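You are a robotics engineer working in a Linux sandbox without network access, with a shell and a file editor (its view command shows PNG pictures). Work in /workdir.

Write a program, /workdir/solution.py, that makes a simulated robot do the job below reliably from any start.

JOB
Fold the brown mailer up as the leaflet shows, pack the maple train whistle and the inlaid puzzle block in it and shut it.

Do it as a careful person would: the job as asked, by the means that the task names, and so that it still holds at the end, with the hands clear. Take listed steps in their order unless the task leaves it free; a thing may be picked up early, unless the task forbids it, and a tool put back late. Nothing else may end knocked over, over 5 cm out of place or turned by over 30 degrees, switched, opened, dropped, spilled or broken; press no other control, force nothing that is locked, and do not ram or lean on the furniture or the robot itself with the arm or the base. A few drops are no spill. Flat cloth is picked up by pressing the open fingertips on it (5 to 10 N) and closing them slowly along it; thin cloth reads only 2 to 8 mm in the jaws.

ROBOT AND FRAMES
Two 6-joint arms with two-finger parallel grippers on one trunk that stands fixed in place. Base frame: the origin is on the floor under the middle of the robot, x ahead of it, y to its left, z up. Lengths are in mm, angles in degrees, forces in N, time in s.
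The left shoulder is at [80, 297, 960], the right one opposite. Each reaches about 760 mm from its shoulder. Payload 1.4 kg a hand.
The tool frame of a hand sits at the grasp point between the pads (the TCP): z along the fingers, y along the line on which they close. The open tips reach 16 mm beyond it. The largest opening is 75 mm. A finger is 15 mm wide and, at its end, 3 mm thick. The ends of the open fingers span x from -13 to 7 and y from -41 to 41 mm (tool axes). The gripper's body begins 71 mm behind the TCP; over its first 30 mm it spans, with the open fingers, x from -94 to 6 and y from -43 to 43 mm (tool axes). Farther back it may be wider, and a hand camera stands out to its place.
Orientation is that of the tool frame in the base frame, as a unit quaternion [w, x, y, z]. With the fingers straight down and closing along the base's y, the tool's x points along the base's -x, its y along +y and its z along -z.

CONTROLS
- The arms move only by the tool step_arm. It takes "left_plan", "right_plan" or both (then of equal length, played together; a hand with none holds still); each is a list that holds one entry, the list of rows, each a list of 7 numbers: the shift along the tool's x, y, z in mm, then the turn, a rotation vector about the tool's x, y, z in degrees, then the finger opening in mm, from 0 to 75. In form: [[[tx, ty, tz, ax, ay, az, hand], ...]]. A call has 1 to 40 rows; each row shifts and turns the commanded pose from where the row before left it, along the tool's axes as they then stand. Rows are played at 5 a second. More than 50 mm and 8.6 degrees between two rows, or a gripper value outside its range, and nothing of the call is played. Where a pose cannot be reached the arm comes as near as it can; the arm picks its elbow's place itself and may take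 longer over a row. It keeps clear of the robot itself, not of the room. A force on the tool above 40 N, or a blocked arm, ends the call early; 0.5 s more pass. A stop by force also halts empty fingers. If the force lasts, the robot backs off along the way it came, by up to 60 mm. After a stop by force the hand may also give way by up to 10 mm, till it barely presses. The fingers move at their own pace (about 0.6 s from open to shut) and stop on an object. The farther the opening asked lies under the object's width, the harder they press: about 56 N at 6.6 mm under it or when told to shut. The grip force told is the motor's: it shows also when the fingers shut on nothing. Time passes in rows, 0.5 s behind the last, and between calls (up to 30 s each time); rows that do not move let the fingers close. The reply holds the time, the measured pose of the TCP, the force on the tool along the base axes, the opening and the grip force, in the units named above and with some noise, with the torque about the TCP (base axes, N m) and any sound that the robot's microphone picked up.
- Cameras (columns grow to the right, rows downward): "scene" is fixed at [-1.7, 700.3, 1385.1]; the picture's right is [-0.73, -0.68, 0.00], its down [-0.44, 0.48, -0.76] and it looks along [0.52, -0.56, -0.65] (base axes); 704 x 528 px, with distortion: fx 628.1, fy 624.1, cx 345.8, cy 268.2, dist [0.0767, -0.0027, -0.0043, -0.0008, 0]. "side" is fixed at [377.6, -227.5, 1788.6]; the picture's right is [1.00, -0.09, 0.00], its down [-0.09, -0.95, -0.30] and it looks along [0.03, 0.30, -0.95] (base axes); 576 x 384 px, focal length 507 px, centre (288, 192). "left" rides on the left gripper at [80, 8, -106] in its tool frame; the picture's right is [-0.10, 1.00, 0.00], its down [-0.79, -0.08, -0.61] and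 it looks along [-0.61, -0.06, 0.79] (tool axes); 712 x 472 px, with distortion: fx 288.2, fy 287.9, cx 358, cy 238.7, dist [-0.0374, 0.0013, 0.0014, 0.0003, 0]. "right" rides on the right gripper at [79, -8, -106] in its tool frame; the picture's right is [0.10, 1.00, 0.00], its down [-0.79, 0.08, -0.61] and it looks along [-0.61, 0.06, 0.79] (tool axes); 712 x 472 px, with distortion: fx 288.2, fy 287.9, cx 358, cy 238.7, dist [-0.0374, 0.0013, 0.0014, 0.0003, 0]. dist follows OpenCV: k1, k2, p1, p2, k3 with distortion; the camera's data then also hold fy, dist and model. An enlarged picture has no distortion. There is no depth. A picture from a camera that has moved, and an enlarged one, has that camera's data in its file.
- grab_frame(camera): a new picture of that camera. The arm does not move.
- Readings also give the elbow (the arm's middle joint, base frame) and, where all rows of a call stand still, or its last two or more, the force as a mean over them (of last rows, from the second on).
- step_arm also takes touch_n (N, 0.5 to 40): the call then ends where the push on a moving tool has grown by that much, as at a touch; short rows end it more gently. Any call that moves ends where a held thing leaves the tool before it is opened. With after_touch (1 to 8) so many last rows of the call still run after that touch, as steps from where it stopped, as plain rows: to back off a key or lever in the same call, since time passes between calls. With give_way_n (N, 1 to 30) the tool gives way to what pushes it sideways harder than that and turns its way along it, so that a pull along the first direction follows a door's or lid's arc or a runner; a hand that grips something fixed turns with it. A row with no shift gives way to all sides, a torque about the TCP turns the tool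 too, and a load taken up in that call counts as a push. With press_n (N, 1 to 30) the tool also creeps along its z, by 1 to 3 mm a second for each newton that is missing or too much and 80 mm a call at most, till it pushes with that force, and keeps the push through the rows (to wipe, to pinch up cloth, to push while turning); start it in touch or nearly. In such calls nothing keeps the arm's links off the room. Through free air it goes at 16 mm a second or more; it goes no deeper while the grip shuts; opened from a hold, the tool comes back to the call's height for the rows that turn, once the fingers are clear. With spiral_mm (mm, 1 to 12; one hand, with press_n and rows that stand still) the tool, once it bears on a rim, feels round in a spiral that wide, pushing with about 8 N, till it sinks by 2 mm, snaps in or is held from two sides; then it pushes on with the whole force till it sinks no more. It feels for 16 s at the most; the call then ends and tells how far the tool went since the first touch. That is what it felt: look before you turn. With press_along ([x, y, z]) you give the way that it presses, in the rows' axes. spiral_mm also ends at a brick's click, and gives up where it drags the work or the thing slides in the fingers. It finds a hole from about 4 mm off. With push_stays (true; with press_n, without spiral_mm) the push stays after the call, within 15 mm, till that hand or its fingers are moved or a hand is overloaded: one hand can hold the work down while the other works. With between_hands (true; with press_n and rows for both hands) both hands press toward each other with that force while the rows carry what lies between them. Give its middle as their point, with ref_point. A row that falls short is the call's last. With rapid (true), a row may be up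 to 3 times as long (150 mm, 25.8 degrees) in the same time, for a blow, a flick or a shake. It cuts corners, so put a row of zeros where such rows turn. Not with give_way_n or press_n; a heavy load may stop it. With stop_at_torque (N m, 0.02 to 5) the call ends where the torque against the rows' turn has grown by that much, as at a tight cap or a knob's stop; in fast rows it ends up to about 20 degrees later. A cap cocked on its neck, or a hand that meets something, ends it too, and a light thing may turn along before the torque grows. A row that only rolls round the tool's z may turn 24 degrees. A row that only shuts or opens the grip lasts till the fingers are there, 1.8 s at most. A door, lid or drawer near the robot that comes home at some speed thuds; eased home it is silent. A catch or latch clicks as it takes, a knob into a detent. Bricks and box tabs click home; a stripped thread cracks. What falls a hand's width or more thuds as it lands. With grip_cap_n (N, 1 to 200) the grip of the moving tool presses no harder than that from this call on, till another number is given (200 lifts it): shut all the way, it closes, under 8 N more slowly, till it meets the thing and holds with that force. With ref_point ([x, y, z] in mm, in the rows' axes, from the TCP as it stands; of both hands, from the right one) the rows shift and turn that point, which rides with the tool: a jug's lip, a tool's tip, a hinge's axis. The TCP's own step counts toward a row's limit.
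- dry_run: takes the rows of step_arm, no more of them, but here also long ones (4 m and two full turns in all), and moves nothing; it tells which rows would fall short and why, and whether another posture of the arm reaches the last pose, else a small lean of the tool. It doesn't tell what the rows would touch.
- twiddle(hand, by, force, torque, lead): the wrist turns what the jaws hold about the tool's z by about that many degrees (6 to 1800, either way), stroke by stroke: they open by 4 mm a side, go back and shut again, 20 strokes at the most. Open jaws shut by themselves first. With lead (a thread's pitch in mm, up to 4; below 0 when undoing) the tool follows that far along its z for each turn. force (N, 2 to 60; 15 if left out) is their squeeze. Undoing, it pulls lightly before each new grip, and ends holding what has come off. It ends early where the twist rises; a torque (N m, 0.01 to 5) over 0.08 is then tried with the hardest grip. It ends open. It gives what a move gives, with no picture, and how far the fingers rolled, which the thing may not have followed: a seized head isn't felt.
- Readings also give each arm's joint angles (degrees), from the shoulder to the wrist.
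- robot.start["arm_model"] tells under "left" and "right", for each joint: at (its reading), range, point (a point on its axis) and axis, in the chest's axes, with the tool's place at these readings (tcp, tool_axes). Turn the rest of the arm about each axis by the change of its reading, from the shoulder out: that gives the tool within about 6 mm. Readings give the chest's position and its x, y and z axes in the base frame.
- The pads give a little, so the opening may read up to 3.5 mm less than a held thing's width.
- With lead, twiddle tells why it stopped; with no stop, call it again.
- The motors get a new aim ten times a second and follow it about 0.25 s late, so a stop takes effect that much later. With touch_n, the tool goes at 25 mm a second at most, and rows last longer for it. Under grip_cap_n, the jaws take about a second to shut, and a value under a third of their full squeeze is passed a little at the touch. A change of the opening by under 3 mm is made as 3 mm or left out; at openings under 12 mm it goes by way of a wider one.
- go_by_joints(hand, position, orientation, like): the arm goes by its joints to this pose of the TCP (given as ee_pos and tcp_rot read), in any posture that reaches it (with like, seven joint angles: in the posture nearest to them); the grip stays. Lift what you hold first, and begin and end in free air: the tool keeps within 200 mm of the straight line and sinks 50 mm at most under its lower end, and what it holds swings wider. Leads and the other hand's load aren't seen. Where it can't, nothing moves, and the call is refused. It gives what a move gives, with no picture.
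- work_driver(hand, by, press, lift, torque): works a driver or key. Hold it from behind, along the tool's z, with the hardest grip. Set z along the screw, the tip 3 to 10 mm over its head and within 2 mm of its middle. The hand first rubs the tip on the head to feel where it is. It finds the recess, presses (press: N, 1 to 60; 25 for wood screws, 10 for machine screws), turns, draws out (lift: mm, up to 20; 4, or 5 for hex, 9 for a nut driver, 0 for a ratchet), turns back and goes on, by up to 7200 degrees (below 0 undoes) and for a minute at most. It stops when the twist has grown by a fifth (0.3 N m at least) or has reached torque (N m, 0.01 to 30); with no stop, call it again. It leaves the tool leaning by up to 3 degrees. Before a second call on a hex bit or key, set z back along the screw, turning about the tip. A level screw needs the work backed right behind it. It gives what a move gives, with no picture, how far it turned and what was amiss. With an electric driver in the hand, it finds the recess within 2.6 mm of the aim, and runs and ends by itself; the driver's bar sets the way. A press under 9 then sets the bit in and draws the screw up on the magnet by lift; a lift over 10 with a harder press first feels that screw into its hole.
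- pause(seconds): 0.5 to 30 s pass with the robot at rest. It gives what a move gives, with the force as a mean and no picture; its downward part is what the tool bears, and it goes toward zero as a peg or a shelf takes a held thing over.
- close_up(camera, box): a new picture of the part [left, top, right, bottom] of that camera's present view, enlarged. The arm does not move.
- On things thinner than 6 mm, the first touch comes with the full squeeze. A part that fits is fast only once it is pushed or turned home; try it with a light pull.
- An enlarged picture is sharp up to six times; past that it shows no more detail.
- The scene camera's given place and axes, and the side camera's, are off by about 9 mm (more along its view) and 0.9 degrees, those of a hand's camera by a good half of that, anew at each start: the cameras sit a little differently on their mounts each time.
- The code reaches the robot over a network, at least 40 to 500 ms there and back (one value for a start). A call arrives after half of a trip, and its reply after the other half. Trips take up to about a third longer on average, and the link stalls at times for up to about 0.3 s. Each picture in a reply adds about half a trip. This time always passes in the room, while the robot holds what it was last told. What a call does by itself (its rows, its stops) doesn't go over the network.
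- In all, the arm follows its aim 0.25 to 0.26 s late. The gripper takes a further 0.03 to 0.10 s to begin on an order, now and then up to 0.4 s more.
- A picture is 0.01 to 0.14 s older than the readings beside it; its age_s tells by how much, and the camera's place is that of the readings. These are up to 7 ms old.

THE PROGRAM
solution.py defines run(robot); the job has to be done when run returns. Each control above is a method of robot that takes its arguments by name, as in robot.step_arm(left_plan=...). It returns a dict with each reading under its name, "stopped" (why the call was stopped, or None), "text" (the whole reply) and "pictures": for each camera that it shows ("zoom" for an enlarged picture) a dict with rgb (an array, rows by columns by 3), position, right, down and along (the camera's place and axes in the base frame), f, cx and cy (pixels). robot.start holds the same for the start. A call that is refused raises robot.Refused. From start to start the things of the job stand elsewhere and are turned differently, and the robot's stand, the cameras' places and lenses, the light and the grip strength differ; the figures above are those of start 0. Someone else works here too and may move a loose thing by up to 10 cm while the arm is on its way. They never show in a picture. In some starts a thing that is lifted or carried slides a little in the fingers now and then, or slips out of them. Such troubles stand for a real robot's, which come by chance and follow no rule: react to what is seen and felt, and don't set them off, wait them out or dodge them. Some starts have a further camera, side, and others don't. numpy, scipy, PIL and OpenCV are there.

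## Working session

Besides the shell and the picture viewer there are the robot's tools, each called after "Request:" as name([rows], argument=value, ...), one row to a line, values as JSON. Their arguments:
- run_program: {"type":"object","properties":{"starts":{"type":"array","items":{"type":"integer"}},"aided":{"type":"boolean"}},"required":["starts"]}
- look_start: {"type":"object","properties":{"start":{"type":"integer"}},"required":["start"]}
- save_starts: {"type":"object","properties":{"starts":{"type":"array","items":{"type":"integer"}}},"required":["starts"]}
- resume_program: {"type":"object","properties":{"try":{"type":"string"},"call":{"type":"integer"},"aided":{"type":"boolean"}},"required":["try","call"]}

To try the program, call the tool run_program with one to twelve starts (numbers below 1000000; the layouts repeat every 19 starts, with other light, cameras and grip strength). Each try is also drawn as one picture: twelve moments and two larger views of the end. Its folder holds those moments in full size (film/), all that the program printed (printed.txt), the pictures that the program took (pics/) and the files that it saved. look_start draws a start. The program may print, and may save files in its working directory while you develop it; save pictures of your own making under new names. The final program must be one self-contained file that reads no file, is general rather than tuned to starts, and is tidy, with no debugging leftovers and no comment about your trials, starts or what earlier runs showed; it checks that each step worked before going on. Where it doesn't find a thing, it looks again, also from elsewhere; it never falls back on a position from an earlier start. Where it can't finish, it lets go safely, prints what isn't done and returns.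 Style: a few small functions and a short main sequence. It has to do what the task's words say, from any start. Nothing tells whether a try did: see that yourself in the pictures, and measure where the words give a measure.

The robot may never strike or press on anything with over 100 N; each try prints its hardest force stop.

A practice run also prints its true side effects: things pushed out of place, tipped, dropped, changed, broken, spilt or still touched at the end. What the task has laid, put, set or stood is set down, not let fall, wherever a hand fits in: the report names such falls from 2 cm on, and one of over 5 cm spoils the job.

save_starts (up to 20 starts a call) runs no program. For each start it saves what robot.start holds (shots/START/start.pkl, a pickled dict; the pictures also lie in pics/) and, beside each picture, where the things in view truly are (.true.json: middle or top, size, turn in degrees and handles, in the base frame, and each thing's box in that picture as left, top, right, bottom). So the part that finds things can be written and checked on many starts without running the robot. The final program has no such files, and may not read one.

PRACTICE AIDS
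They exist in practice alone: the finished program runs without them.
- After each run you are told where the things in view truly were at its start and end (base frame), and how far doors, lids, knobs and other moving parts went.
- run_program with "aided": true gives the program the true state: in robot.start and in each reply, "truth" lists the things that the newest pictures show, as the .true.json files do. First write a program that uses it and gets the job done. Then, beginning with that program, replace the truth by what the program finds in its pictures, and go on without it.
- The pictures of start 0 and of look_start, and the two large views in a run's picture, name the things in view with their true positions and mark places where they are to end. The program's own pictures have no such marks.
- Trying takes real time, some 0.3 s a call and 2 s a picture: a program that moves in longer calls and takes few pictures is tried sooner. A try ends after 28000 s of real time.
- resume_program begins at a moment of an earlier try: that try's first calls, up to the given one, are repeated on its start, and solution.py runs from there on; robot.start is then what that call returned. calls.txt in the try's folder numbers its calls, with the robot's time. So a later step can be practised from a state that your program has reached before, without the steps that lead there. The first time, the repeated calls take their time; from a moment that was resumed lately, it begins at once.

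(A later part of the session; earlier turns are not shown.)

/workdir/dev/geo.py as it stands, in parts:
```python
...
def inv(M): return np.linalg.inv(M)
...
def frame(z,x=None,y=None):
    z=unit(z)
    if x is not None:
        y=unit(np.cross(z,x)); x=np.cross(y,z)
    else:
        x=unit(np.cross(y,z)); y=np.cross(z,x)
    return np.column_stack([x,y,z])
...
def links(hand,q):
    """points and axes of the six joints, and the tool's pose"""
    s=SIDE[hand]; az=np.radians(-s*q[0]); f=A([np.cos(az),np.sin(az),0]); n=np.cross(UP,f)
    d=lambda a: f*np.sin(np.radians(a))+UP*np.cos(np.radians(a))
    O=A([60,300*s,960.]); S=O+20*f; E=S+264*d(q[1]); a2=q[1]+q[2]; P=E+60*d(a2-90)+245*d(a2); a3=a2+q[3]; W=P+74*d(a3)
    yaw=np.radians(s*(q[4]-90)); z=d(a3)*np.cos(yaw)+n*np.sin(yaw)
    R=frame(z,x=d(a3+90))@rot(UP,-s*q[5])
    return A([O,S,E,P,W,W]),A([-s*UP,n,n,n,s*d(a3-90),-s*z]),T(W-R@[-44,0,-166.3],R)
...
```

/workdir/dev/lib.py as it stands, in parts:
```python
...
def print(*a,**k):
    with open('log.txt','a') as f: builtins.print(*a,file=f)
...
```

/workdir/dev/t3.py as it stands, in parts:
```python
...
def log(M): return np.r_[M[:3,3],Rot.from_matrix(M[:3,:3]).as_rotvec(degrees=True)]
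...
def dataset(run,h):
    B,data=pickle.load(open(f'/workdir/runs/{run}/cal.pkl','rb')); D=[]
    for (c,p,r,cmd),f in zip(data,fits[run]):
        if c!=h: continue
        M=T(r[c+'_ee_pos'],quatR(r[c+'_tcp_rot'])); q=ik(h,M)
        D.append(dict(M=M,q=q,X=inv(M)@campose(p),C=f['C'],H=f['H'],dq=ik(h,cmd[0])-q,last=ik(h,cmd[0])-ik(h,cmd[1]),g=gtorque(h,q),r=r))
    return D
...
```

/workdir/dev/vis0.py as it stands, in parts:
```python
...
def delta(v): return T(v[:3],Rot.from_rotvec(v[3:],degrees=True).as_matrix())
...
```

View /workdir/my/m.png

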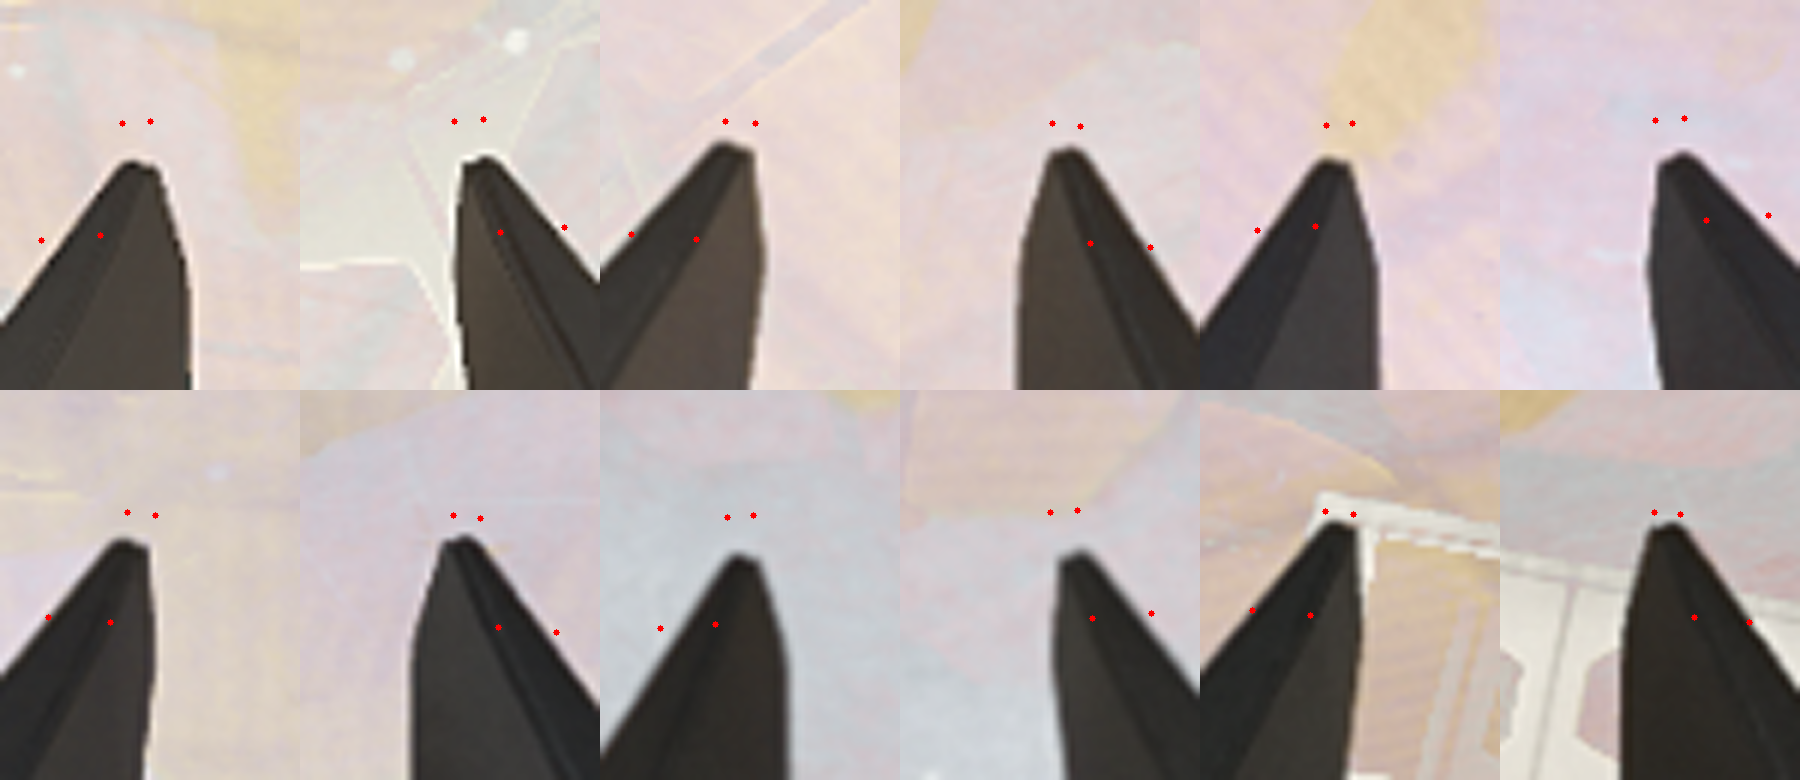

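```bash
cd /workdir/dev; cat > t6.py <<'E'
from t3 import *
np.set_printoptions(precision=2)
DS=[(h,dataset(run,h)) for run in fits for h in('left','right')]
def lever(h,q):
    P,ax,M=links(h,q); return np.cross(tf(M,[-40,0,-100])-P,-UP)[:,None,:].__matmul__(ax[:,:,None])[:,0,0]/100
for h,D in DS:
    for d in D: d['lv']=lever(h,d['q'])
sig=A([.5,1,1,3,1.5,3,15,8,5,3.5,3.5,5,.4,.4,.4])
def pred(h,d,x,c,mode):
    q=d['q']+x[:6]+c[:6]*d['lv']+mode[0]*c[6:12]*np.tanh(d['lv']*10)+mode[1]*c[12:18]*np.sign(d['last'])
    return T(x[6:9])@links(h,q)[2]
def err(h,d,x,c,mode): return log(inv(d['C']@inv(d['X']@delta(x[9:])))@pred(h,d,x,c,mode))
W=A([1.5,1.5,1.5,7,7,7])
for mode in ((0,0),(1,0),(1,1)):
    def res(z):
        c=z[:18]; return np.concatenate([np.r_[np.concatenate([err(h,d,z[18+15*i:33+15*i],c,mode)*W for d in D]),z[18+15*i:33+15*i]/sig] for i,(h,D) in enumerate(DS)]+[c])
    s=least_squares(res,np.zeros(18+90),loss='soft_l1',max_nfev=8); c=s.x[:18]; print(mode,c.reshape(3,6),s.cost)
    for i,(h,D) in enumerate(DS):
        e=A([err(h,d,s.x[18+15*i:33+15*i],c,mode) for d in D])
        s2=least_squares(lambda x:np.r_[np.concatenate([err(h,d,x,c,mode)*W for d in D[::3]]),x/sig],np.zeros(15)); e2=A([err(h,d,s2.x,c,mode) for d in D])
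        print('  ',h,np.linalg.norm(e[:,:3],axis=1).round(1),'5 pics:',np.median(np.linalg.norm(e2[:,:3],axis=1)).round(1),np.linalg.norm(e2[:,:3],axis=1).max().round(1))
for s in range(0,19,3):
    d=pickle.load(open(f'/workdir/shots/{s}/start.pkl','rb')); print(d['chest position'],d['chest axes'][0],d['arm_model']['left']['tcp'],d['arm_model']['left']['point'][0],d['left_ee_pos'],links('left',np.delete(d['left_joint angles'],2))[2][:3,3])
E
python3 t6.py
```

```text
(0, 0) [[ 0.   -0.13  0.4  -0.35  0.32  0.03]
 [-0.   -0.    0.   -0.    0.   -0.  ]
 [ 0.    0.    0.    0.   -0.   -0.  ]] 1321.8722679914642
   left [1.3 3.1 2.8 3.5 2.3 3.3 6.2 3.4 0.6 1.6 3.7 2.3 3.1 5.6] 5 pics: 1.0 3.5
   right [ 8.7 10.4  8.7  9.1  3.5  5.5  6.1  5.1  3.9  3.6  3.4  2.3  3.7  5.3] 5 pics: 1.3 2.3
   left [1.  2.4 2.7 0.4 5.9 1.4 5.4 4.6 2.6 3.8 7.1 6.  6.4 7.7] 5 pics: 1.0 3.0
   right [3.3 2.9 5.3 3.9 2.9 8.4 1.8 1.4 7.2 7.5 4.9 2.9 7.7 3.3] 5 pics: 1.1 2.7
   left [8.6 6.2 3.8 6.7 2.8 3.7 5.2 2.4 1.  1.9 2.4 5.3 5.1 8.9] 5 pics: 1.7 3.2
   right [ 6.2  5.5  7.8  4.  10.5 12.2  3.5  9.7  8.3  3.4  6.5  2.2  8.5  5.7] 5 pics: 1.5 5.8
(1, 0) [[ 0.    0.1   0.28 -0.06 -0.01  0.02]
 [ 0.   -0.6  -0.11 -0.34  0.06  0.16]
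 [ 0.   -0.    0.   -0.   -0.    0.  ]] 1636.3219302317996
   left [3.1 3.9 5.9 3.4 2.6 3.  4.4 5.7 2.5 4.2 4.5 3.5 2.5 5.3] 5 pics: 1.5 3.3
   right [11.7 14.2 12.1 10.4  5.2  8.2  9.1  8.   6.9  7.5  8.9  7.2  8.2  8.9] 5 pics: 1.2 2.9
   left [ 1.8  3.3  3.4  1.3  7.4  2.1  7.1  5.5  3.5  5.2  8.1  8.1  8.3 10.1] 5 pics: 1.0 3.0
   right [3.7 2.9 5.2 5.2 3.8 7.5 2.2 2.9 7.2 8.8 3.2 3.2 6.  3.1] 5 pics: 1.0 3.2
   left [ 9.7  5.5  2.9  8.6  2.2  5.8  5.7  5.1  2.   1.8  2.7  5.9  5.7 10.3] 5 pics: 2.2 4.0
   right [ 8.2  9.3 10.4  8.5 11.8 13.5  6.3 10.7  9.9  6.4 10.1  7.1  9.   5.8] 5 pics: 1.5 6.0
(1, 1) [[ 0.    0.01  0.42 -0.11 -0.03  0.04]
 [ 0.   -0.87  0.12 -0.1   0.15  0.38]
 [-0.1   0.07 -0.02  0.41 -0.03  0.13]] 1132.2153560646705
   left [2.3 2.9 2.7 5.  3.6 3.3 6.  2.8 1.5 1.2 2.6 1.4 2.9 5.2] 5 pics: 1.0 2.0
   right [8.  8.8 7.1 8.  2.9 3.  5.8 3.5 4.4 5.3 5.1 1.9 5.8 6.4] 5 pics: 1.2 4.2
   left [1.3 1.8 2.4 0.9 5.9 1.9 5.7 4.7 3.  4.5 7.4 6.8 6.6 8.9] 5 pics: 1.1 3.0
   right [3.6 3.3 5.1 4.  1.6 7.9 2.1 2.  4.1 8.2 3.5 2.7 6.4 2.8] 5 pics: 1.1 4.3
   left [8.6 6.5 5.1 7.5 4.3 4.3 5.6 2.8 1.2 2.4 1.7 3.5 4.  7. ] 5 pics: 1.6 3.4
   right [ 6.2  7.1  8.1  4.6  8.  13.9  5.  10.2  7.2  3.1  5.   3.   7.6  3.4] 5 pics: 1.4 7.1
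[0.1, 0.0, 960.0] [1.0, -0.0004, 0.0] [296.7, 261.0, -7.3] [60.0, 300.0, -40.9] [296.9, 260.8, 952.7] [296.49 260.74 952.45]
[0.0, 0.1, 960.1] [1.0, 0.0, 0.0] [284.0, 175.6, 46.6] [60.0, 300.0, -40.9] [283.9, 175.5, 1006.5] [ 283.85  175.58 1006.95]
[0.0, 0.3, 960.0] [1.0, -0.0004, 0.0] [265.6, 61.7, 41.9] [60.0, 300.0, -40.9] [265.5, 61.5, 1001.8] [ 265.72   61.91 1001.8 ]
[-0.0, 0.1, 960.0] [1.0, -0.0004, 0.0] [307.8, 126.6, -6.6] [60.0, 300.0, -40.9] [307.8, 126.5, 953.4] [307.98 126.74 953.31]
[0.0, 0.0, 960.0] [1.0, -0.0004, 0.0] [296.2, 152.8, 14.8] [60.0, 300.0, -40.9] [296.2, 152.6, 974.8] [296.38 153.03 974.68]
[-0.0, 0.0, 959.9] [1.0, -0.0004, 0.0] [296.7, 407.9, 29.8] [60.0, 300.0, -40.9] [296.9, 407.7, 989.7] [296.98 407.8  989.54]
[0.2, 0.1, 960.0] [1.0, -0.0004, 0.0] [295.7, 153.7, 58.7] [60.0, 300.0, -40.9] [295.8, 153.7, 1018.8] [ 295.91  153.6  1018.97]
```

```bash
cd /workdir/dev; sed -i "s/s=least_squares(res,np.zeros(18+90),loss='soft_l1',max_nfev=8)/s=least_squares(res,np.zeros(18+90),method='lm',max_nfev=500)/; /^for s in range(0,19,3)/,\$d" t6.py; time python3 t6.py
```

```text
(0, 0) [[ 0.    0.14 -0.03  0.27  0.82  0.39]
 [ 0.    0.    0.    0.    0.    0.  ]
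 [ 0.    0.    0.    0.    0.    0.  ]] 310.0147038439377
   left [0.6 1.3 1.8 1.4 1.5 0.8 0.8 1.3 1.6 1.2 1.4 2.2 0.4 0.9] 5 pics: 1.0 3.1
   right [0.5 1.  1.  1.  0.8 1.  1.4 0.9 0.8 1.3 0.8 1.4 0.9 1.5] 5 pics: 1.5 3.2
   left [1.2 0.7 0.9 1.  1.3 0.4 1.1 1.3 0.7 0.3 1.5 1.6 1.2 0.6] 5 pics: 0.9 2.4
   right [1.2 0.2 1.2 0.6 0.9 1.2 0.4 1.1 1.  0.5 1.6 0.6 1.3 0.5] 5 pics: 0.9 2.5
   left [1.1 1.1 1.4 1.2 1.8 0.7 0.9 0.7 0.8 0.8 0.8 1.3 1.1 0.5] 5 pics: 1.7 2.8
   right [0.7 2.6 1.1 0.5 1.  4.8 1.7 0.8 1.3 1.5 3.2 2.8 1.2 1.3] 5 pics: 1.6 5.9
(1, 0) [[ 0.    0.16 -0.08  0.18  0.37  0.04]
 [ 0.   -0.86  0.39  0.1   0.08  0.39]
 [ 0.    0.    0.    0.    0.    0.  ]] 303.86200880215574
   left [0.6 1.3 1.9 1.4 1.5 0.8 0.8 1.2 1.6 1.2 1.4 2.1 0.5 0.9] 5 pics: 1.0 3.0
   right [0.5 0.9 1.  1.2 0.8 1.1 1.2 0.8 0.7 1.2 0.9 1.3 0.8 1.5] 5 pics: 1.4 3.0
   left [1.2 0.7 1.  1.1 1.2 0.5 1.  1.2 0.7 0.4 1.4 1.6 1.2 0.6] 5 pics: 0.9 2.3
   right [1.3 0.2 1.2 0.7 0.9 1.2 0.5 1.1 1.  0.5 1.5 0.6 1.2 0.5] 5 pics: 0.9 2.3
   left [1.2 1.1 1.4 1.  1.9 0.7 1.  0.7 0.7 0.8 0.9 1.2 1.  0.5] 5 pics: 1.6 2.6
   right [0.8 2.7 1.  0.6 1.  4.8 1.7 0.9 1.3 1.5 3.1 2.8 1.3 1.4] 5 pics: 1.6 5.9
(1, 1) [[ 0.    0.13 -0.02  0.17  0.15  0.04]
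 [ 0.   -0.45 -0.11  0.09  0.11  0.47]
 [-0.12 -0.03  0.01 -0.01 -0.01 -0.03]] 212.03448797233665
   left [0.4 0.6 0.6 1.3 1.1 0.5 0.7 1.  0.9 0.7 0.9 0.9 0.5 0.7] 5 pics: 0.9 1.4
   right [1.2 0.8 0.9 1.5 1.7 0.4 1.1 0.9 0.3 0.7 1.4 1.1 0.5 1. ] 5 pics: 1.3 2.7
   left [0.6 0.9 1.4 1.1 0.9 0.4 0.7 1.  0.5 0.3 0.9 0.8 0.8 0.3] 5 pics: 0.7 3.2
   right [0.9 0.7 0.4 0.3 1.7 0.6 0.5 0.5 0.5 0.1 0.8 0.3 0.7 0.7] 5 pics: 0.5 2.0
   left [0.6 0.5 0.6 0.6 1.2 0.4 0.8 0.5 0.6 0.3 0.6 0.7 0.5 0.4] 5 pics: 1.0 1.6
   right [0.9 2.1 1.1 0.9 1.1 4.7 0.7 0.9 1.6 1.2 2.5 1.4 0.8 1.7] 5 pics: 1.4 5.7
real	0m42.671s
user	0m42.606s
sys	0m0.152s
```

```bash
mkdir -p /workdir/src; cd /workdir/src; cat > a_geometry.py <<'E'
"""Fold a roll-end mailer (FEFCO 0427), pack a whistle and a puzzle block in it and shut it.

Lengths are in mm, angles in degrees, forces in N; a pose is a 4 x 4 matrix. The mailer's own frame
lies on the table under the middle of its floor, x toward the lid and y to the left.
"""
from dataclasses import dataclass, replace

import cv2
import numpy as np
from scipy.ndimage import gaussian_filter1d, map_coordinates
from scipy.spatial.transform import Rotation

X, Y, Z = np.eye(3)
TABLE = 740.0


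class Unfinished(Exception):
    """A step that could not be made to work."""


# ---------------------------------------------------------------- geometry

def vec(*values):
    return np.array(values, float)


def unit(v):
    return v / np.linalg.norm(v, axis=-1, keepdims=True)


def turn(axis, angle):
    return Rotation.from_rotvec(np.asarray(axis, float) * angle, degrees=True).as_matrix()


def pose(position=(0, 0, 0), rotation=np.eye(3)):
    matrix = np.eye(4)
    matrix[:3, :3], matrix[:3, 3] = rotation, position
    return matrix


def inverse(matrix):
    return pose(-matrix[:3, :3].T @ matrix[:3, 3], matrix[:3, :3].T)


def apply(matrix, points):
    return np.asarray(points, float) @ matrix[:3, :3].T + matrix[:3, 3]


def from_twist(twist):
    return pose(twist[:3], turn(twist[3:], 1))


def to_twist(matrix):
    return np.r_[matrix[:3, 3], Rotation.from_matrix(matrix[:3, :3]).as_rotvec(degrees=True)]


def axes_from(z, x):
    y = unit(np.cross(z, x))
    return np.column_stack([np.cross(y, unit(z)), y, unit(z)])


def aim(heading, pitch, roll=0):
    """Tool axes with the fingers toward a heading, pitched below level; unrolled, they close sideways."""
    return turn(Z, heading) @ turn(Y, pitch - 90) @ np.diag([-1.0, 1, -1]) @ turn(Z, roll)


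def cos_sin(angle):
    return np.cos(np.radians(angle)), np.sin(np.radians(angle))


def wrapped(angle, period=360):
    return (angle + period / 2) % period - period / 2
E
cat > b_arm.py <<'E'
# ---------------------------------------------------------------- arm kinematics

LEFT, RIGHT = 1, -1
HAND = {LEFT: "left", RIGHT: "right"}
UPPER_ARM, FOREARM, ELBOW_BEND, WRIST_LINK = 264.0, 252.2, 13.77, 74.0
WRIST = vec(-44, 0, -166.3)                      # the wrist's centre in the tool frame
JOINT_LOW, JOINT_HIGH = vec(-147, -87, 22, -87, 3, -117), vec(172, 117, 174, 87, 177, 117)
STIFFNESS = vec(80, 80, 80, 12, 12, 12)          # N m / rad
FRICTION_LAG = vec(0.17, 0.58, 0.2, 0.15, 0.3, 0.3)
SAG = vec(0, 0.14, 0, 0.3, 0.7, 0.5) / 100       # hidden bend for each mm of the gripper's lever
FINGERTIP = vec(5, 0, 15.5)


def shoulder(side):
    return vec(60, 300 * side, 960)


def linkage(side, joints):
    """A point on each joint's axis, these axes, and the tool's pose."""
    forward = vec(*cos_sin(-side * joints[0]), 0)
    across = np.cross(Z, forward)

    def along(lean):
        return np.dot(cos_sin(lean), (Z, forward))

    upper, fore, hand = np.cumsum(joints[1:4])
    root = shoulder(side) + 20 * forward
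    elbow = root + UPPER_ARM * along(upper)
    bend = elbow + FOREARM * along(fore - ELBOW_BEND)
    wrist = bend + WRIST_LINK * along(hand)
    fingers = np.dot(cos_sin(side * (joints[4] - 90)), (along(hand), across))
    tool = axes_from(fingers, along(hand + 90)) @ turn(Z, -side * joints[5])
    points = np.array([shoulder(side), root, elbow, bend, wrist, wrist])
    axes = np.array([-side * Z, across, across, across, side * along(hand - 90), -side * fingers])
    return points, axes, pose(wrist - tool @ WRIST, tool)


def solve_joints(side, tool):
    """Joint angles for a tool pose; out of reach, the elbow's angle comes out below its limit."""
    wrist = apply(tool, WRIST) - shoulder(side)
    heading = np.degrees(np.arctan2(wrist[1], wrist[0]))
    forward, fingers = vec(*cos_sin(heading), 0), tool[:3, 2]
    hand = (np.degrees(np.arctan2(fingers @ forward, fingers[2])) + 45) % 360 - 45
    rise, run = cos_sin(hand)
    out, up = wrist @ forward - 20 - WRIST_LINK * run, wrist[2] - WRIST_LINK * rise
    stretch = (out ** 2 + up ** 2 - UPPER_ARM ** 2 - FOREARM ** 2) / (2 * UPPER_ARM * FOREARM)
    elbow = np.arccos(np.clip(stretch, -1, 1))
    upper = np.degrees(np.arctan2(out, up) - np.arctan2(FOREARM * np.sin(elbow), UPPER_ARM + FOREARM * np.cos(elbow)))
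    elbow = np.degrees(elbow) + ELBOW_BEND
    yaw = np.degrees(np.arcsin(np.clip(fingers @ np.cross(Z, forward), -1, 1)))
    unrolled = forward * rise - Z * run
    roll = np.degrees(np.arctan2(np.cross(unrolled, tool[:3, 0]) @ fingers, unrolled @ tool[:3, 0]))
    return vec(-side * heading, upper, elbow, hand - upper - elbow, 90 + side * yaw, -side * roll)


def joint_torques(side, joints, force, point):
    """Torques (N mm) with which the joints exert a force at a point given in the tool frame."""
    points, axes, tool = linkage(side, joints)
    return np.cross(axes, apply(tool, point) - points) @ force


def sag(side, joints):
    return SAG * joint_torques(side, joints, -Z, (-40, 0, -100))


def true_pose(side, joints, errors):
    """Where the tool is at these readings; errors are six joint offsets and a shift."""
    return pose(errors[6:9]) @ linkage(side, joints + errors[:6] + sag(side, joints))[2]


def readings_for(side, tool, errors):
    joints = solve_joints(side, pose(-errors[6:9]) @ tool) - errors[:6]
    return joints - sag(side, joints)


def joint_margin(joints):
    return min((joints - JOINT_LOW).min(), (JOINT_HIGH - joints).min())
E
cat > c_mailer.py <<'E'
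# ---------------------------------------------------------------- the mailer's shape

BOARD = 3.0


@dataclass
class Panel:
    parent: str
    hinge: np.ndarray      # a point on the crease, in the flat blank
    axis: np.ndarray
    corners: np.ndarray    # convex outline in the flat blank, counter-clockwise


def make_panels():
    def panel(parent, hinge, axis, corners):
        hull = cv2.convexHull(np.float32(corners))[:, 0]
        return Panel(parent, vec(*hinge, BOARD / 2), axis, hull.astype(float))

    def mirrored(corners, sx, sy):
        return [(sx * x, sy * y) for x, y in corners]

    def wide(corners):
        return corners + mirrored(corners, 1, -1)

    def long(corners, side):
        return mirrored(corners, 1, side) + mirrored(corners, -1, side)

    ear = [(62, 95), (116, 95), (114, 125.5), (100, 150.3), (66, 150.3), (62, 147)]
    wing = [(121.5, 88), (227, 88), (209.5, 137.5), (170.5, 137.5), (154, 129.5), (141, 121), (132, 113),
            (126, 105), (122.3, 96)]
    panels = {
        "floor": panel("", (0, 0), X, wide([(59, 98.2), (-59, 98.2)])),
        "front": panel("floor", (-59, 0), Y, wide([(-59, 95.7), (-118.3, 95.7)])),
        "back": panel("floor", (59, 0), -Y, wide([(59, 95.7), (118.5, 95.7)])),
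        "lid": panel("back", (118.3, 0), -Y, wide([(118.5, 88), (233.7, 88)])),
        "tuck": panel("lid", (233.7, 0), -Y, wide([(233.7, 82.7), (264, 82.7), (276, 80), (284, 71), (286.5, 60)])),
    }
    for side, name in HAND.items():
        for part, parent, crease, corners in (
                ("outer", "floor", 98.2, long([(60.6, 98.2), (60.6, 157.5)], side)),
                ("rim", f"{name} outer", 157.3, long([(56.6, 157.5), (56.6, 164)], side)),
                ("inner", f"{name} rim", 164, long([(56.3, 164), (53.6, 222)], side)),
                ("front ear", "front", 95, mirrored(ear, -1, side)),
                ("back ear", "back", 95, mirrored(ear, 1, side)),
                ("wing", "lid", 87.7, mirrored(wing, 1, side))):
            panels[f"{name} {part}"] = panel(parent, (0, side * crease), side * X, corners)
    return panels


PANELS = make_panels()
HINGES = list(PANELS)[1:]


def panel_poses(place, angles):
    """For each panel, the pose that takes it from the flat blank to where it now is."""
    poses = {"floor": place}
    for name in HINGES:
        panel = PANELS[name]
        fold = turn(panel.axis, angles[name])
        poses[name] = poses[panel.parent] @ pose(panel.hinge - fold @ panel.hinge, fold)
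    return poses


def carried_by(name):
    """The hinges between a panel and the floor."""
    return [] if name == "floor" else [name] + carried_by(PANELS[name].parent)


def edge_normals(corners):
    edges = np.roll(corners, -1, 0) - corners
    return unit(np.column_stack([edges[:, 1], -edges[:, 0]]))


def outside_by(name, points):
    """How far points of the flat blank's plane lie outside a panel (below zero: inside)."""
    corners = PANELS[name].corners
    normals = edge_normals(corners)
    return (points[..., :2] @ normals.T - (corners * normals).sum(1)).max(-1)


def outline_samples(spacing=4.0):
    """Points along all panels' borders: (panel, point, outward normal, the crease it lies on or '')."""
    samples = []
    for name, panel in PANELS.items():
        for start, end, normal in zip(panel.corners, np.roll(panel.corners, -1, 0), edge_normals(panel.corners)):
            count = max(1, int(np.linalg.norm(end - start) / spacing))
            for point in start + np.outer((np.arange(count) + 0.5) / count, end - start):
                joined = [other for other in PANELS if outside_by(other, point + normal) < 0.3 and other != name]
                crease = max(joined + [name], key=list(PANELS).index) if joined else ""
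                if name.endswith("inner") and abs(point[1]) > 221 and 19 < abs(point[0]) < 43:
                    point = point + 3 * normal
                if not (name == "front" and point[0] < -118 and abs(point[1]) < 12):
                    samples.append((name, (*point, 0), (*normal, 0), crease))
    for x in np.r_[-41:-20:spacing, 21:42:spacing]:
        for y, inward in ((89.7, 1), (94.6, -1), (-89.7, -1), (-94.6, 1)):
            samples.append(("floor", (x, y, 0), (0, inward, 0), ""))
    return [np.array(column) for column in zip(*samples)]


SAMPLE_PANEL, SAMPLE_POINT, SAMPLE_NORMAL, SAMPLE_CREASE = outline_samples()
E
cat > d_vision.py <<'E'
# ---------------------------------------------------------------- pictures

class Picture:
    """A camera's picture, with the arm's readings if the camera rides on a hand."""

    def __init__(self, camera, data, arm=None):
        self.camera, self.data, self.side = camera, data, arm and arm.side
        self.nominal = pose(data["position"], axes_from(vec(*data["along"]), vec(*data["right"])))
        if arm:
            self.joints, self.mount = arm.joints, inverse(arm.reading) @ self.nominal
        self.rgb = cv2.GaussianBlur(data["rgb"].astype(np.float32), (0, 0), 0.6)
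        red, green, blue = self.rgb.transpose(2, 0, 1)
        self.tan = red - blue + 0.15 * green
        dark = (self.rgb.max(2) < 95) & (red - blue < 0.22 * red + 6)
        solid = cv2.morphologyEx(np.uint8(dark), cv2.MORPH_OPEN, np.ones((9, 9)))
        self.blocked = cv2.dilate(solid, np.ones((9, 9)))

    def place(self, errors):
        if self.side:
            return true_pose(self.side, self.joints, errors) @ self.mount @ from_twist(errors[9:])
        return self.nominal @ from_twist(errors)

    def pixels(self, local):
        """Pixels of points given in the camera's frame."""
        depth = np.maximum(local[..., 2], 1e-3)
        x, y = local[..., 0] / depth, local[..., 1] / depth
        k1, k2, p1, p2, k3 = self.data.get("dist", np.zeros(5))
        r2 = np.minimum(x * x + y * y, 4)
        gain = 1 + r2 * (k1 + r2 * (k2 + r2 * k3))
        x, y = x * gain + 2 * p1 * x * y + p2 * (r2 + 2 * x * x), y * gain + p1 * (r2 + 2 * y * y) + 2 * p2 * x * y
        return np.stack([self.data["cx"] + self.data["f"] * x,
                         self.data["cy"] + self.data.get("fy", self.data["f"]) * y], -1)

    def holds(self, pixels, border=4):
        return ((pixels > border) & (pixels < vec(*self.tan.shape[::-1]) - 1 - border)).all(-1)


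def sample(image, pixels, order=1):
    return map_coordinates(image, [pixels[..., 1], pixels[..., 0]], order=order, mode="nearest")


@dataclass
class Outline:
    """The border points of the mailer that a camera should see."""
    index: np.ndarray
    points: np.ndarray
    pixels: np.ndarray
    normals: np.ndarray


def visible_outline(picture, camera, poses, angles):
    eye = camera[:3, 3]
    points, outward = np.zeros((2, len(SAMPLE_PANEL), 3))
    along, seen = np.zeros_like(points), np.zeros(len(points), bool)
    folded = np.isin(SAMPLE_CREASE, [name for name in HINGES if angles[name] > 40])
    for name, panel in poses.items():
        mine = SAMPLE_PANEL == name
        local = apply(inverse(panel), eye)
        inner_face = local[2] > BOARD / 2
        points[mine] = apply(panel, SAMPLE_POINT[mine] + Z * BOARD * inner_face)
        outward[mine] = SAMPLE_NORMAL[mine] @ panel[:3, :3].T
        along[mine] = np.cross(panel[:3, 2], outward[mine])
        facing = abs(unit(local - SAMPLE_POINT[mine])[:, 2]) > 0.12
        seen[mine] = facing & ((SAMPLE_CREASE[mine] == "") | (folded[mine] & ~inner_face))
    for name, panel in poses.items():
        local, start = apply(inverse(panel), eye), apply(inverse(panel), points)
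        share = (BOARD / 2 - start[:, 2]) / (local[2] - start[:, 2] + 1e-9)
        hit = start + share[:, None] * (local - start)
        seen &= (SAMPLE_PANEL == name) | (share < 0) | (share > 1) | (outside_by(name, hit) > 0.5)
    back = inverse(camera)
    pixels = picture.pixels(apply(back, points))
    seen &= picture.holds(pixels) & (apply(back, points)[:, 2] > 30)
    index = np.flatnonzero(seen)
    index = index[sample(picture.blocked, pixels[index], 0) == 0]
    points, pixels = points[index], pixels[index]
    tangents = picture.pixels(apply(back, points + along[index])) - pixels
    normals = unit(tangents[:, ::-1] * (1, -1))
    normals *= np.sign(((picture.pixels(apply(back, points + outward[index])) - pixels) * normals).sum(1))[:, None]
    return Outline(index, points, pixels, normals)


def edge_offsets(picture, outline, reach):
    """For each outline point, how far along its normal the board's face ends, and whether it clearly does."""
    steps = np.arange(-reach - 3, reach + 3.1, 0.5)
    line = outline.pixels[:, None] + steps[:, None] * outline.normals[:, None]
    profile = sample(picture.tan, line)
    drop = -2 * gaussian_filter1d(profile, 1.5 if reach < 10 else 3, axis=1, order=1)
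    drop = np.maximum(drop, -0.5 * drop * (reach < 10))
    drop *= (sample(picture.blocked, line, 0) == 0) & picture.holds(line, 1) & (abs(steps) <= reach)
    best = np.clip((drop * np.exp(-0.5 * (steps / reach) ** 2)).argmax(1), 1, len(steps) - 2)
    before, peak, after = (drop[np.arange(len(best)), best + k] for k in (-1, 0, 1))
    offsets = steps[best] + 0.25 * np.clip((before - after) / (before - 2 * peak + after - 1e-9), -1, 1)
    return offsets, peak > 4


# ---------------------------------------------------------------- what is known from the pictures

ARM_DOUBT = vec(0.5, 0.8, 0.8, 3, 1.3, 2.5, 15, 8, 5, 3.5, 3.5, 5, 0.4, 0.4, 0.4)
FIXED_CAMERA_DOUBT = vec(6, 6, 12, 0.6, 0.6, 0.6)
SHAKE = vec(0.8, 0.8, 0.8, 0.15, 0.15, 0.15)     # what the arm's model leaves unexplained in one picture


class Belief:
    """A Gaussian estimate of the arms' and cameras' errors, the mailer's place and its crease angles."""

    def __init__(self):
        doubts = {"left": ARM_DOUBT, "right": ARM_DOUBT, "scene": FIXED_CAMERA_DOUBT, "side": FIXED_CAMERA_DOUBT,
                  "shake": SHAKE, "place": vec(15, 15, 2), **{name: vec(0.05) for name in HINGES}}
        ends = np.cumsum([len(doubt) for doubt in doubts.values()])
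        self.slots = {name: np.arange(end - len(doubts[name]), end) for name, end in zip(doubts, ends)}
        self.mean = np.zeros(ends[-1])
        self.covariance = np.diag(np.concatenate(list(doubts.values())) ** 2)

    def __getitem__(self, name):
        values = self.mean[self.slots[name]]
        return values if len(values) > 1 else values[0]

    def doubt(self, name):
        return np.sqrt(np.diag(self.covariance)[self.slots[name]])

    def reset(self, name, value, doubt):
        slots = self.slots[name]
        self.mean[slots] = value
        self.covariance[slots, :] = self.covariance[:, slots] = 0
        self.covariance[slots, slots] = np.square(doubt)

    def loosen(self, name, doubt):
        self.covariance[self.slots[name], self.slots[name]] += np.square(doubt)

    @property
    def place(self):
        x, y, heading = self["place"]
        return pose((x, y, TABLE), turn(Z, heading))

    @property
    def angles(self):
        return {name: self[name] for name in HINGES}

    def camera(self, picture):
        return picture.place(self[picture.camera]) @ from_twist(self["shake"])

    def outline(self, picture):
        return visible_outline(picture, self.camera(picture), panel_poses(self.place, self.angles), self.angles)

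    def slopes(self, picture, outline):
        """How far each outline point moves along its normal for a unit change of each unknown."""
        camera, errors = self.camera(picture), self[picture.camera]
        local = apply(inverse(camera), outline.points)
        by_local = np.stack([((picture.pixels(local + 0.01 * axis) - outline.pixels) * outline.normals).sum(1) / 0.01
                             for axis in (X, Y, Z)], 1)
        by_world = by_local @ camera[:3, :3].T

        def by_turning(axis, centre):
            return np.radians((np.cross(axis, outline.points - centre) * by_world).sum(1))

        slopes = np.zeros((len(local), len(self.mean)))
        by_camera = -np.hstack([by_local, np.radians(np.cross(local, by_local))])
        back = inverse(picture.place(errors))
        twists = [to_twist(back @ picture.place(errors + 0.01 * change)) / 0.01 for change in np.eye(len(errors))]
        slopes[:, self.slots[picture.camera]] = by_camera @ np.transpose(twists)
        slopes[:, self.slots["shake"]] = by_camera
        slopes[:, self.slots["place"]] = np.column_stack([by_world[:, :2], by_turning(Z, self.place[:3, 3])])
        for name, panel in panel_poses(self.place, self.angles).items():
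            if name != "floor":
                moved = np.isin(SAMPLE_PANEL[outline.index], [other for other in PANELS if name in carried_by(other)])
                slopes[:, self.slots[name][0]] = moved * by_turning(panel[:3, :3] @ PANELS[name].axis,
                                                                    apply(panel, PANELS[name].hinge))
        return slopes

    def refine(self, picture):
        """Fit the outline to a picture's edges; gives the outline and which of its points found their edge."""
        self.reset("shake", 0, SHAKE)
        prior, information = self.mean.copy(), np.linalg.inv(self.covariance)
        for reach in (40, 26, 16, 10, 6, 4, 3, 3):
            outline = self.outline(picture)
            slopes = self.slopes(picture, outline)
            offsets, clear = edge_offsets(picture, outline, reach)
            spread = np.sqrt((slopes @ self.covariance * slopes).sum(1))
            if len(spread) and reach > 3 * np.percentile(spread, 95) + 6:
                continue
            change = np.zeros_like(prior)
            for scale in np.maximum(0.5, reach / vec(3, 3, 4, 6, 8, 8)):
                misses = offsets - slopes @ change
                weights = clear / (1 + (misses / scale) ** 2) ** 2 / (3 * scale) ** 2
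                total = information + slopes.T @ (slopes * weights[:, None])
                change = np.linalg.solve(total, slopes.T @ (weights * offsets) + information @ (prior - self.mean))
            self.mean += change
        self.covariance = np.linalg.inv(total)
        return outline, clear & (abs(misses) < 1.2)
E
cat > e_rig.py <<'E'
# ---------------------------------------------------------------- moving the arms

@dataclass
class Way:
    """A waypoint: the tool's true pose, the opening, and a force for the fingertips to exert there."""
    tool: np.ndarray
    opening: float
    push: tuple = (0, 0, 0)

    def shifted(self, shift):
        return replace(self, tool=pose(shift) @ self.tool, push=(0, 0, 0))

    def toward(self, other, share):
        twist = to_twist(inverse(self.tool) @ other.tool)
        tool = self.tool @ from_twist(share * twist)
        tip = (1 - share) * apply(self.tool, FINGERTIP) + share * apply(other.tool, FINGERTIP)
        tool[:3, 3] += tip - apply(tool, FINGERTIP)
        return Way(tool, (1 - share) * self.opening + share * other.opening,
                   (1 - share) * vec(*self.push) + share * vec(*other.push))


def steps_between(start, end, pace, turn_pace):
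    twist = to_twist(inverse(start) @ end)
    return int(np.ceil(max(np.linalg.norm(twist[:3]) / pace, np.linalg.norm(twist[3:]) / turn_pace, 1e-3)))


class Arm:
    """One arm: its last readings, the waypoint it is bound for and the command that takes it there."""

    def __init__(self, side, belief, reply):
        self.side, self.name, self.belief = side, HAND[side], belief
        self.read(reply)
        self.opening = min(self.width, 75.0)
        self.trim = np.zeros(6)
        self.restart()

    def read(self, reply):
        w, x, y, z = reply[f"{self.name}_tcp_rot"]
        self.reading = pose(reply[f"{self.name}_ee_pos"], Rotation.from_quat([x, y, z, w]).as_matrix())
        self.joints = solve_joints(self.side, self.reading)
        self.width = reply[f"{self.name}_gripper_width"]
        self.force = vec(*reply.get(f"{self.name}_mean force", reply[f"{self.name}_contact_force"]))

    def restart(self):
        """Take the present readings for the command, as the robot does after a stop."""
        self.command, self.goal, self.push = self.joints, self.joints, (0, 0, 0)
        self.heading = np.zeros(6)

    def tool_at(self, joints):
        return true_pose(self.side, joints, self.belief[self.name])

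    def joints_for(self, tool):
        return readings_for(self.side, tool, self.belief[self.name])

    @property
    def tool(self):
        return self.tool_at(self.joints)

    @property
    def way(self):
        return Way(self.tool_at(self.goal), self.opening, self.push)

    def command_for(self, way):
        """Joint command for the next waypoint, ahead of it by the friction's lag and the springs' give."""
        joints = np.clip(self.joints_for(way.tool), JOINT_LOW, JOINT_HIGH)
        self.heading = np.clip(self.heading + (joints - self.goal) / 0.25, -1, 1)
        self.goal, self.push, self.opening = joints, way.push, way.opening
        give = np.degrees(joint_torques(self.side, joints, vec(*way.push), FINGERTIP) / 1000 / STIFFNESS)
        return np.clip(joints + give + FRICTION_LAG * self.heading + self.trim, JOINT_LOW, JOINT_HIGH)

    def swing_to(self, way, parts=8):
        """Waypoints that lead to a way by turning all joints evenly."""
        end = self.joints_for(way.tool)
        return [Way(self.tool_at(self.goal + share * (end - self.goal)), way.opening)
                for share in np.linspace(0, 1, parts + 1)[1:]]


class Rig:
    """The robot: both arms, the cameras and what has been learnt from them."""

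    def __init__(self, robot):
        self.robot, self.belief = robot, Belief()
        self.arms = {side: Arm(side, self.belief, robot.start) for side in HAND}
        self.left, self.right = self.arms[LEFT], self.arms[RIGHT]
        self.heard = ""

    def call(self, control, **arguments):
        reply = getattr(self.robot, control)(**arguments)
        if "left_ee_pos" in reply:
            self.heard += reply["text"]
            for arm in self.arms.values():
                arm.read(reply)
        return reply

    def picture(self, camera):
        data = self.call("grab_frame", camera=camera)["pictures"][camera]
        return Picture(camera, data, {arm.name: arm for arm in self.arms.values()}.get(camera))

    def move(self, paths, pace=35, rest=1, **options):
        """Play the waypoints of one or both arms together, at so many mm a row."""
        rows = {arm: [] for arm in paths}
        for leg in range(max(map(len, paths.values()))):
            spans = {arm: (arm.way, path[min(leg, len(path) - 1)]) for arm, path in paths.items()}
            count = max(steps_between(start.tool, end.tool, pace, min(7, pace / 2)) for start, end in spans.values())
            for step in range(1, count + 1):
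                self.add_rows(rows, {arm: start.toward(end, step / count) for arm, (start, end) in spans.items()})
        for arm in rows:
            rows[arm] += [[0.0] * 6 + [float(arm.opening)]] * rest
        for first in range(0, max(map(len, rows.values())), 40):
            plans = {f"{arm.name}_plan": [rows[arm][first:first + 40]] for arm in rows}
            reply = self.call("step_arm", **plans, **options)
            if reply["stopped"] or "out of reach" in reply["text"]:
                for arm in rows:
                    arm.restart()
                return False
        return True

    @staticmethod
    def add_rows(rows, ways):
        spans = {arm: (arm.command, arm.command_for(way)) for arm, way in ways.items()}
        count = max(steps_between(linkage(arm.side, start)[2], linkage(arm.side, end)[2], 45, 8)
                    for arm, (start, end) in spans.items())
        for arm, (start, end) in spans.items():
            tools = [linkage(arm.side, joints)[2] for joints in np.linspace(start, end, count + 1)]
            rows[arm] += [[*to_twist(inverse(before) @ after).tolist(), float(arm.opening)]
                          for before, after in zip(tools, tools[1:])]
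            arm.command = end

    def settle(self, *arms, within=1.2):
        """In free air, correct the commands until the fingertips read where they are bound."""
        for _ in range(4):
            off = [arm for arm in arms
                   if np.linalg.norm(apply(arm.tool, FINGERTIP) - apply(arm.way.tool, FINGERTIP)) > within]
            if not off:
                return
            for arm in off:
                arm.trim = np.clip(arm.trim + 0.8 * (arm.goal - arm.joints), -3, 3)
            self.move({arm: [arm.way] for arm in off})
E
cat > /workdir/dev/build.py <<'E'
"""concatenate src/*.py into dev/core.py (and, with 'final', solution.py)"""
import glob,sys
def build():
    text='\n\n'.join(open(f).read() for f in sorted(glob.glob('/workdir/src/[a-z]_*.py')))
    open('/workdir/dev/core.py','w').write(text); return text
if __name__=='__main__':
    t=build()
    if 'final' in sys.argv: open('/workdir/solution.py','w').write(t)
    print(t.count('\n'),'lines')
E
cd /workdir/dev; python3 build.py; cat > t7.py <<'E'
from core import *
import pickle,time,types
import geo
np.set_printoptions(precision=1,suppress=True,linewidth=190)
print(len(SAMPLE_PANEL),(SAMPLE_CREASE=='').sum())
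q=vec(10,40,80,30,70,33)
for s in HAND: print(abs(linkage(s,q)[2]-geo.links(HAND[s],q)[2]).max(),solve_joints(s,linkage(s,q)[2]))
for run in ('018_start15','019_start1','019_start9'):
    B,data=pickle.load(open(f'/workdir/runs/{run}/cal.pkl','rb')); b=Belief()
    b.reset('place',[B[0,3]+12,B[1,3]-10,np.degrees(np.arctan2(B[1,0],B[0,0]))+1],[15,15,2]); t0=time.time(); o=[]
    for c,p,r,cmd in data[4:]:
        arm=Arm(1 if c=='left' else -1,b,r); pic=Picture(c,p,arm); ol,ok=b.refine(pic); o.append(f'{ok.mean():.2f}')
    print(*o); print(b['left'],b['right'],b['place'],B[:2,3],b.doubt('place'),(time.time()-t0)/28,sep='\n')
E
python3 t7.py
```

```text
584 lines
1468 564
0.05012015221973343 [10. 40. 80. 30. 70. 33.]
0.05012015221973343 [10. 40. 80. 30. 70. 33.]
0.98 0.98 0.97 0.98 0.97 0.97 0.92 0.99 0.97 0.97 0.94 0.95 0.94 0.90 0.95 0.95 0.96 0.96 0.91 0.98 0.95 0.96 0.96 0.94 0.95 0.94 0.98 0.92
[ 0.3 -0.9  0.6 -4.   0.9  0.2 -2.4 -1.3  0.5  1.4 -0.6  3.5  0.  -0.1 -0.1]
[ 0.3 -0.9  0.1 -0.5  2.   1.9  8.8 -1.3 -2.4  7.5 -1.   5.4 -0.8  0.3  0. ]
[430.4  28.    4. ]
[418.  30.]
[8.7 5.6 0.4]
0.14385478837149485
0.96 0.98 0.99 0.98 0.98 0.98 0.97 0.99 0.98 0.95 0.91 0.90 0.96 0.89 0.98 0.96 0.94 0.98 0.96 0.95 0.96 0.96 0.96 0.95 0.95 0.96 0.94 0.96
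[-0.1 -1.1  0.8  0.9  1.3  0.8 15.2 -2.8 -1.  -5.7  5.1 -0.4 -0.5 -0.6 -0.2]
[ 0.1 -0.8 -0.4 -4.1 -0.3 -2.6 -8.3  0.8  1.  -1.   0.8 -0.9 -0.3 -0.1 -0.1]
[339.5  99.4 -12.3]
[330.  99.]
[8.7 5.5 0.4]
0.13494561399732316
0.94 0.95 0.92 0.94 0.92 0.93 0.94 0.97 0.96 0.95 0.97 0.95 0.90 0.91 0.94 0.96 0.91 0.94 0.94 0.96 0.97 0.93 0.94 0.97 0.93 0.95 0.91 0.95
[-0.2 -0.9  0.2  1.6  0.2 -2.  19.4  1.7 -2.9 -1.7 -3.8 -7.5 -0.4 -0.1  0.1]
[-0.1  0.1 -0.7 -4.  -0.4  2.8 -8.2 -4.1  4.1  0.2  0.8 -6.1  0.5 -0.3 -0.2]
[421.6 169.9   8.5]
[409. 166.]
[8.7 5.6 0.4]
0.1428530556815011
```

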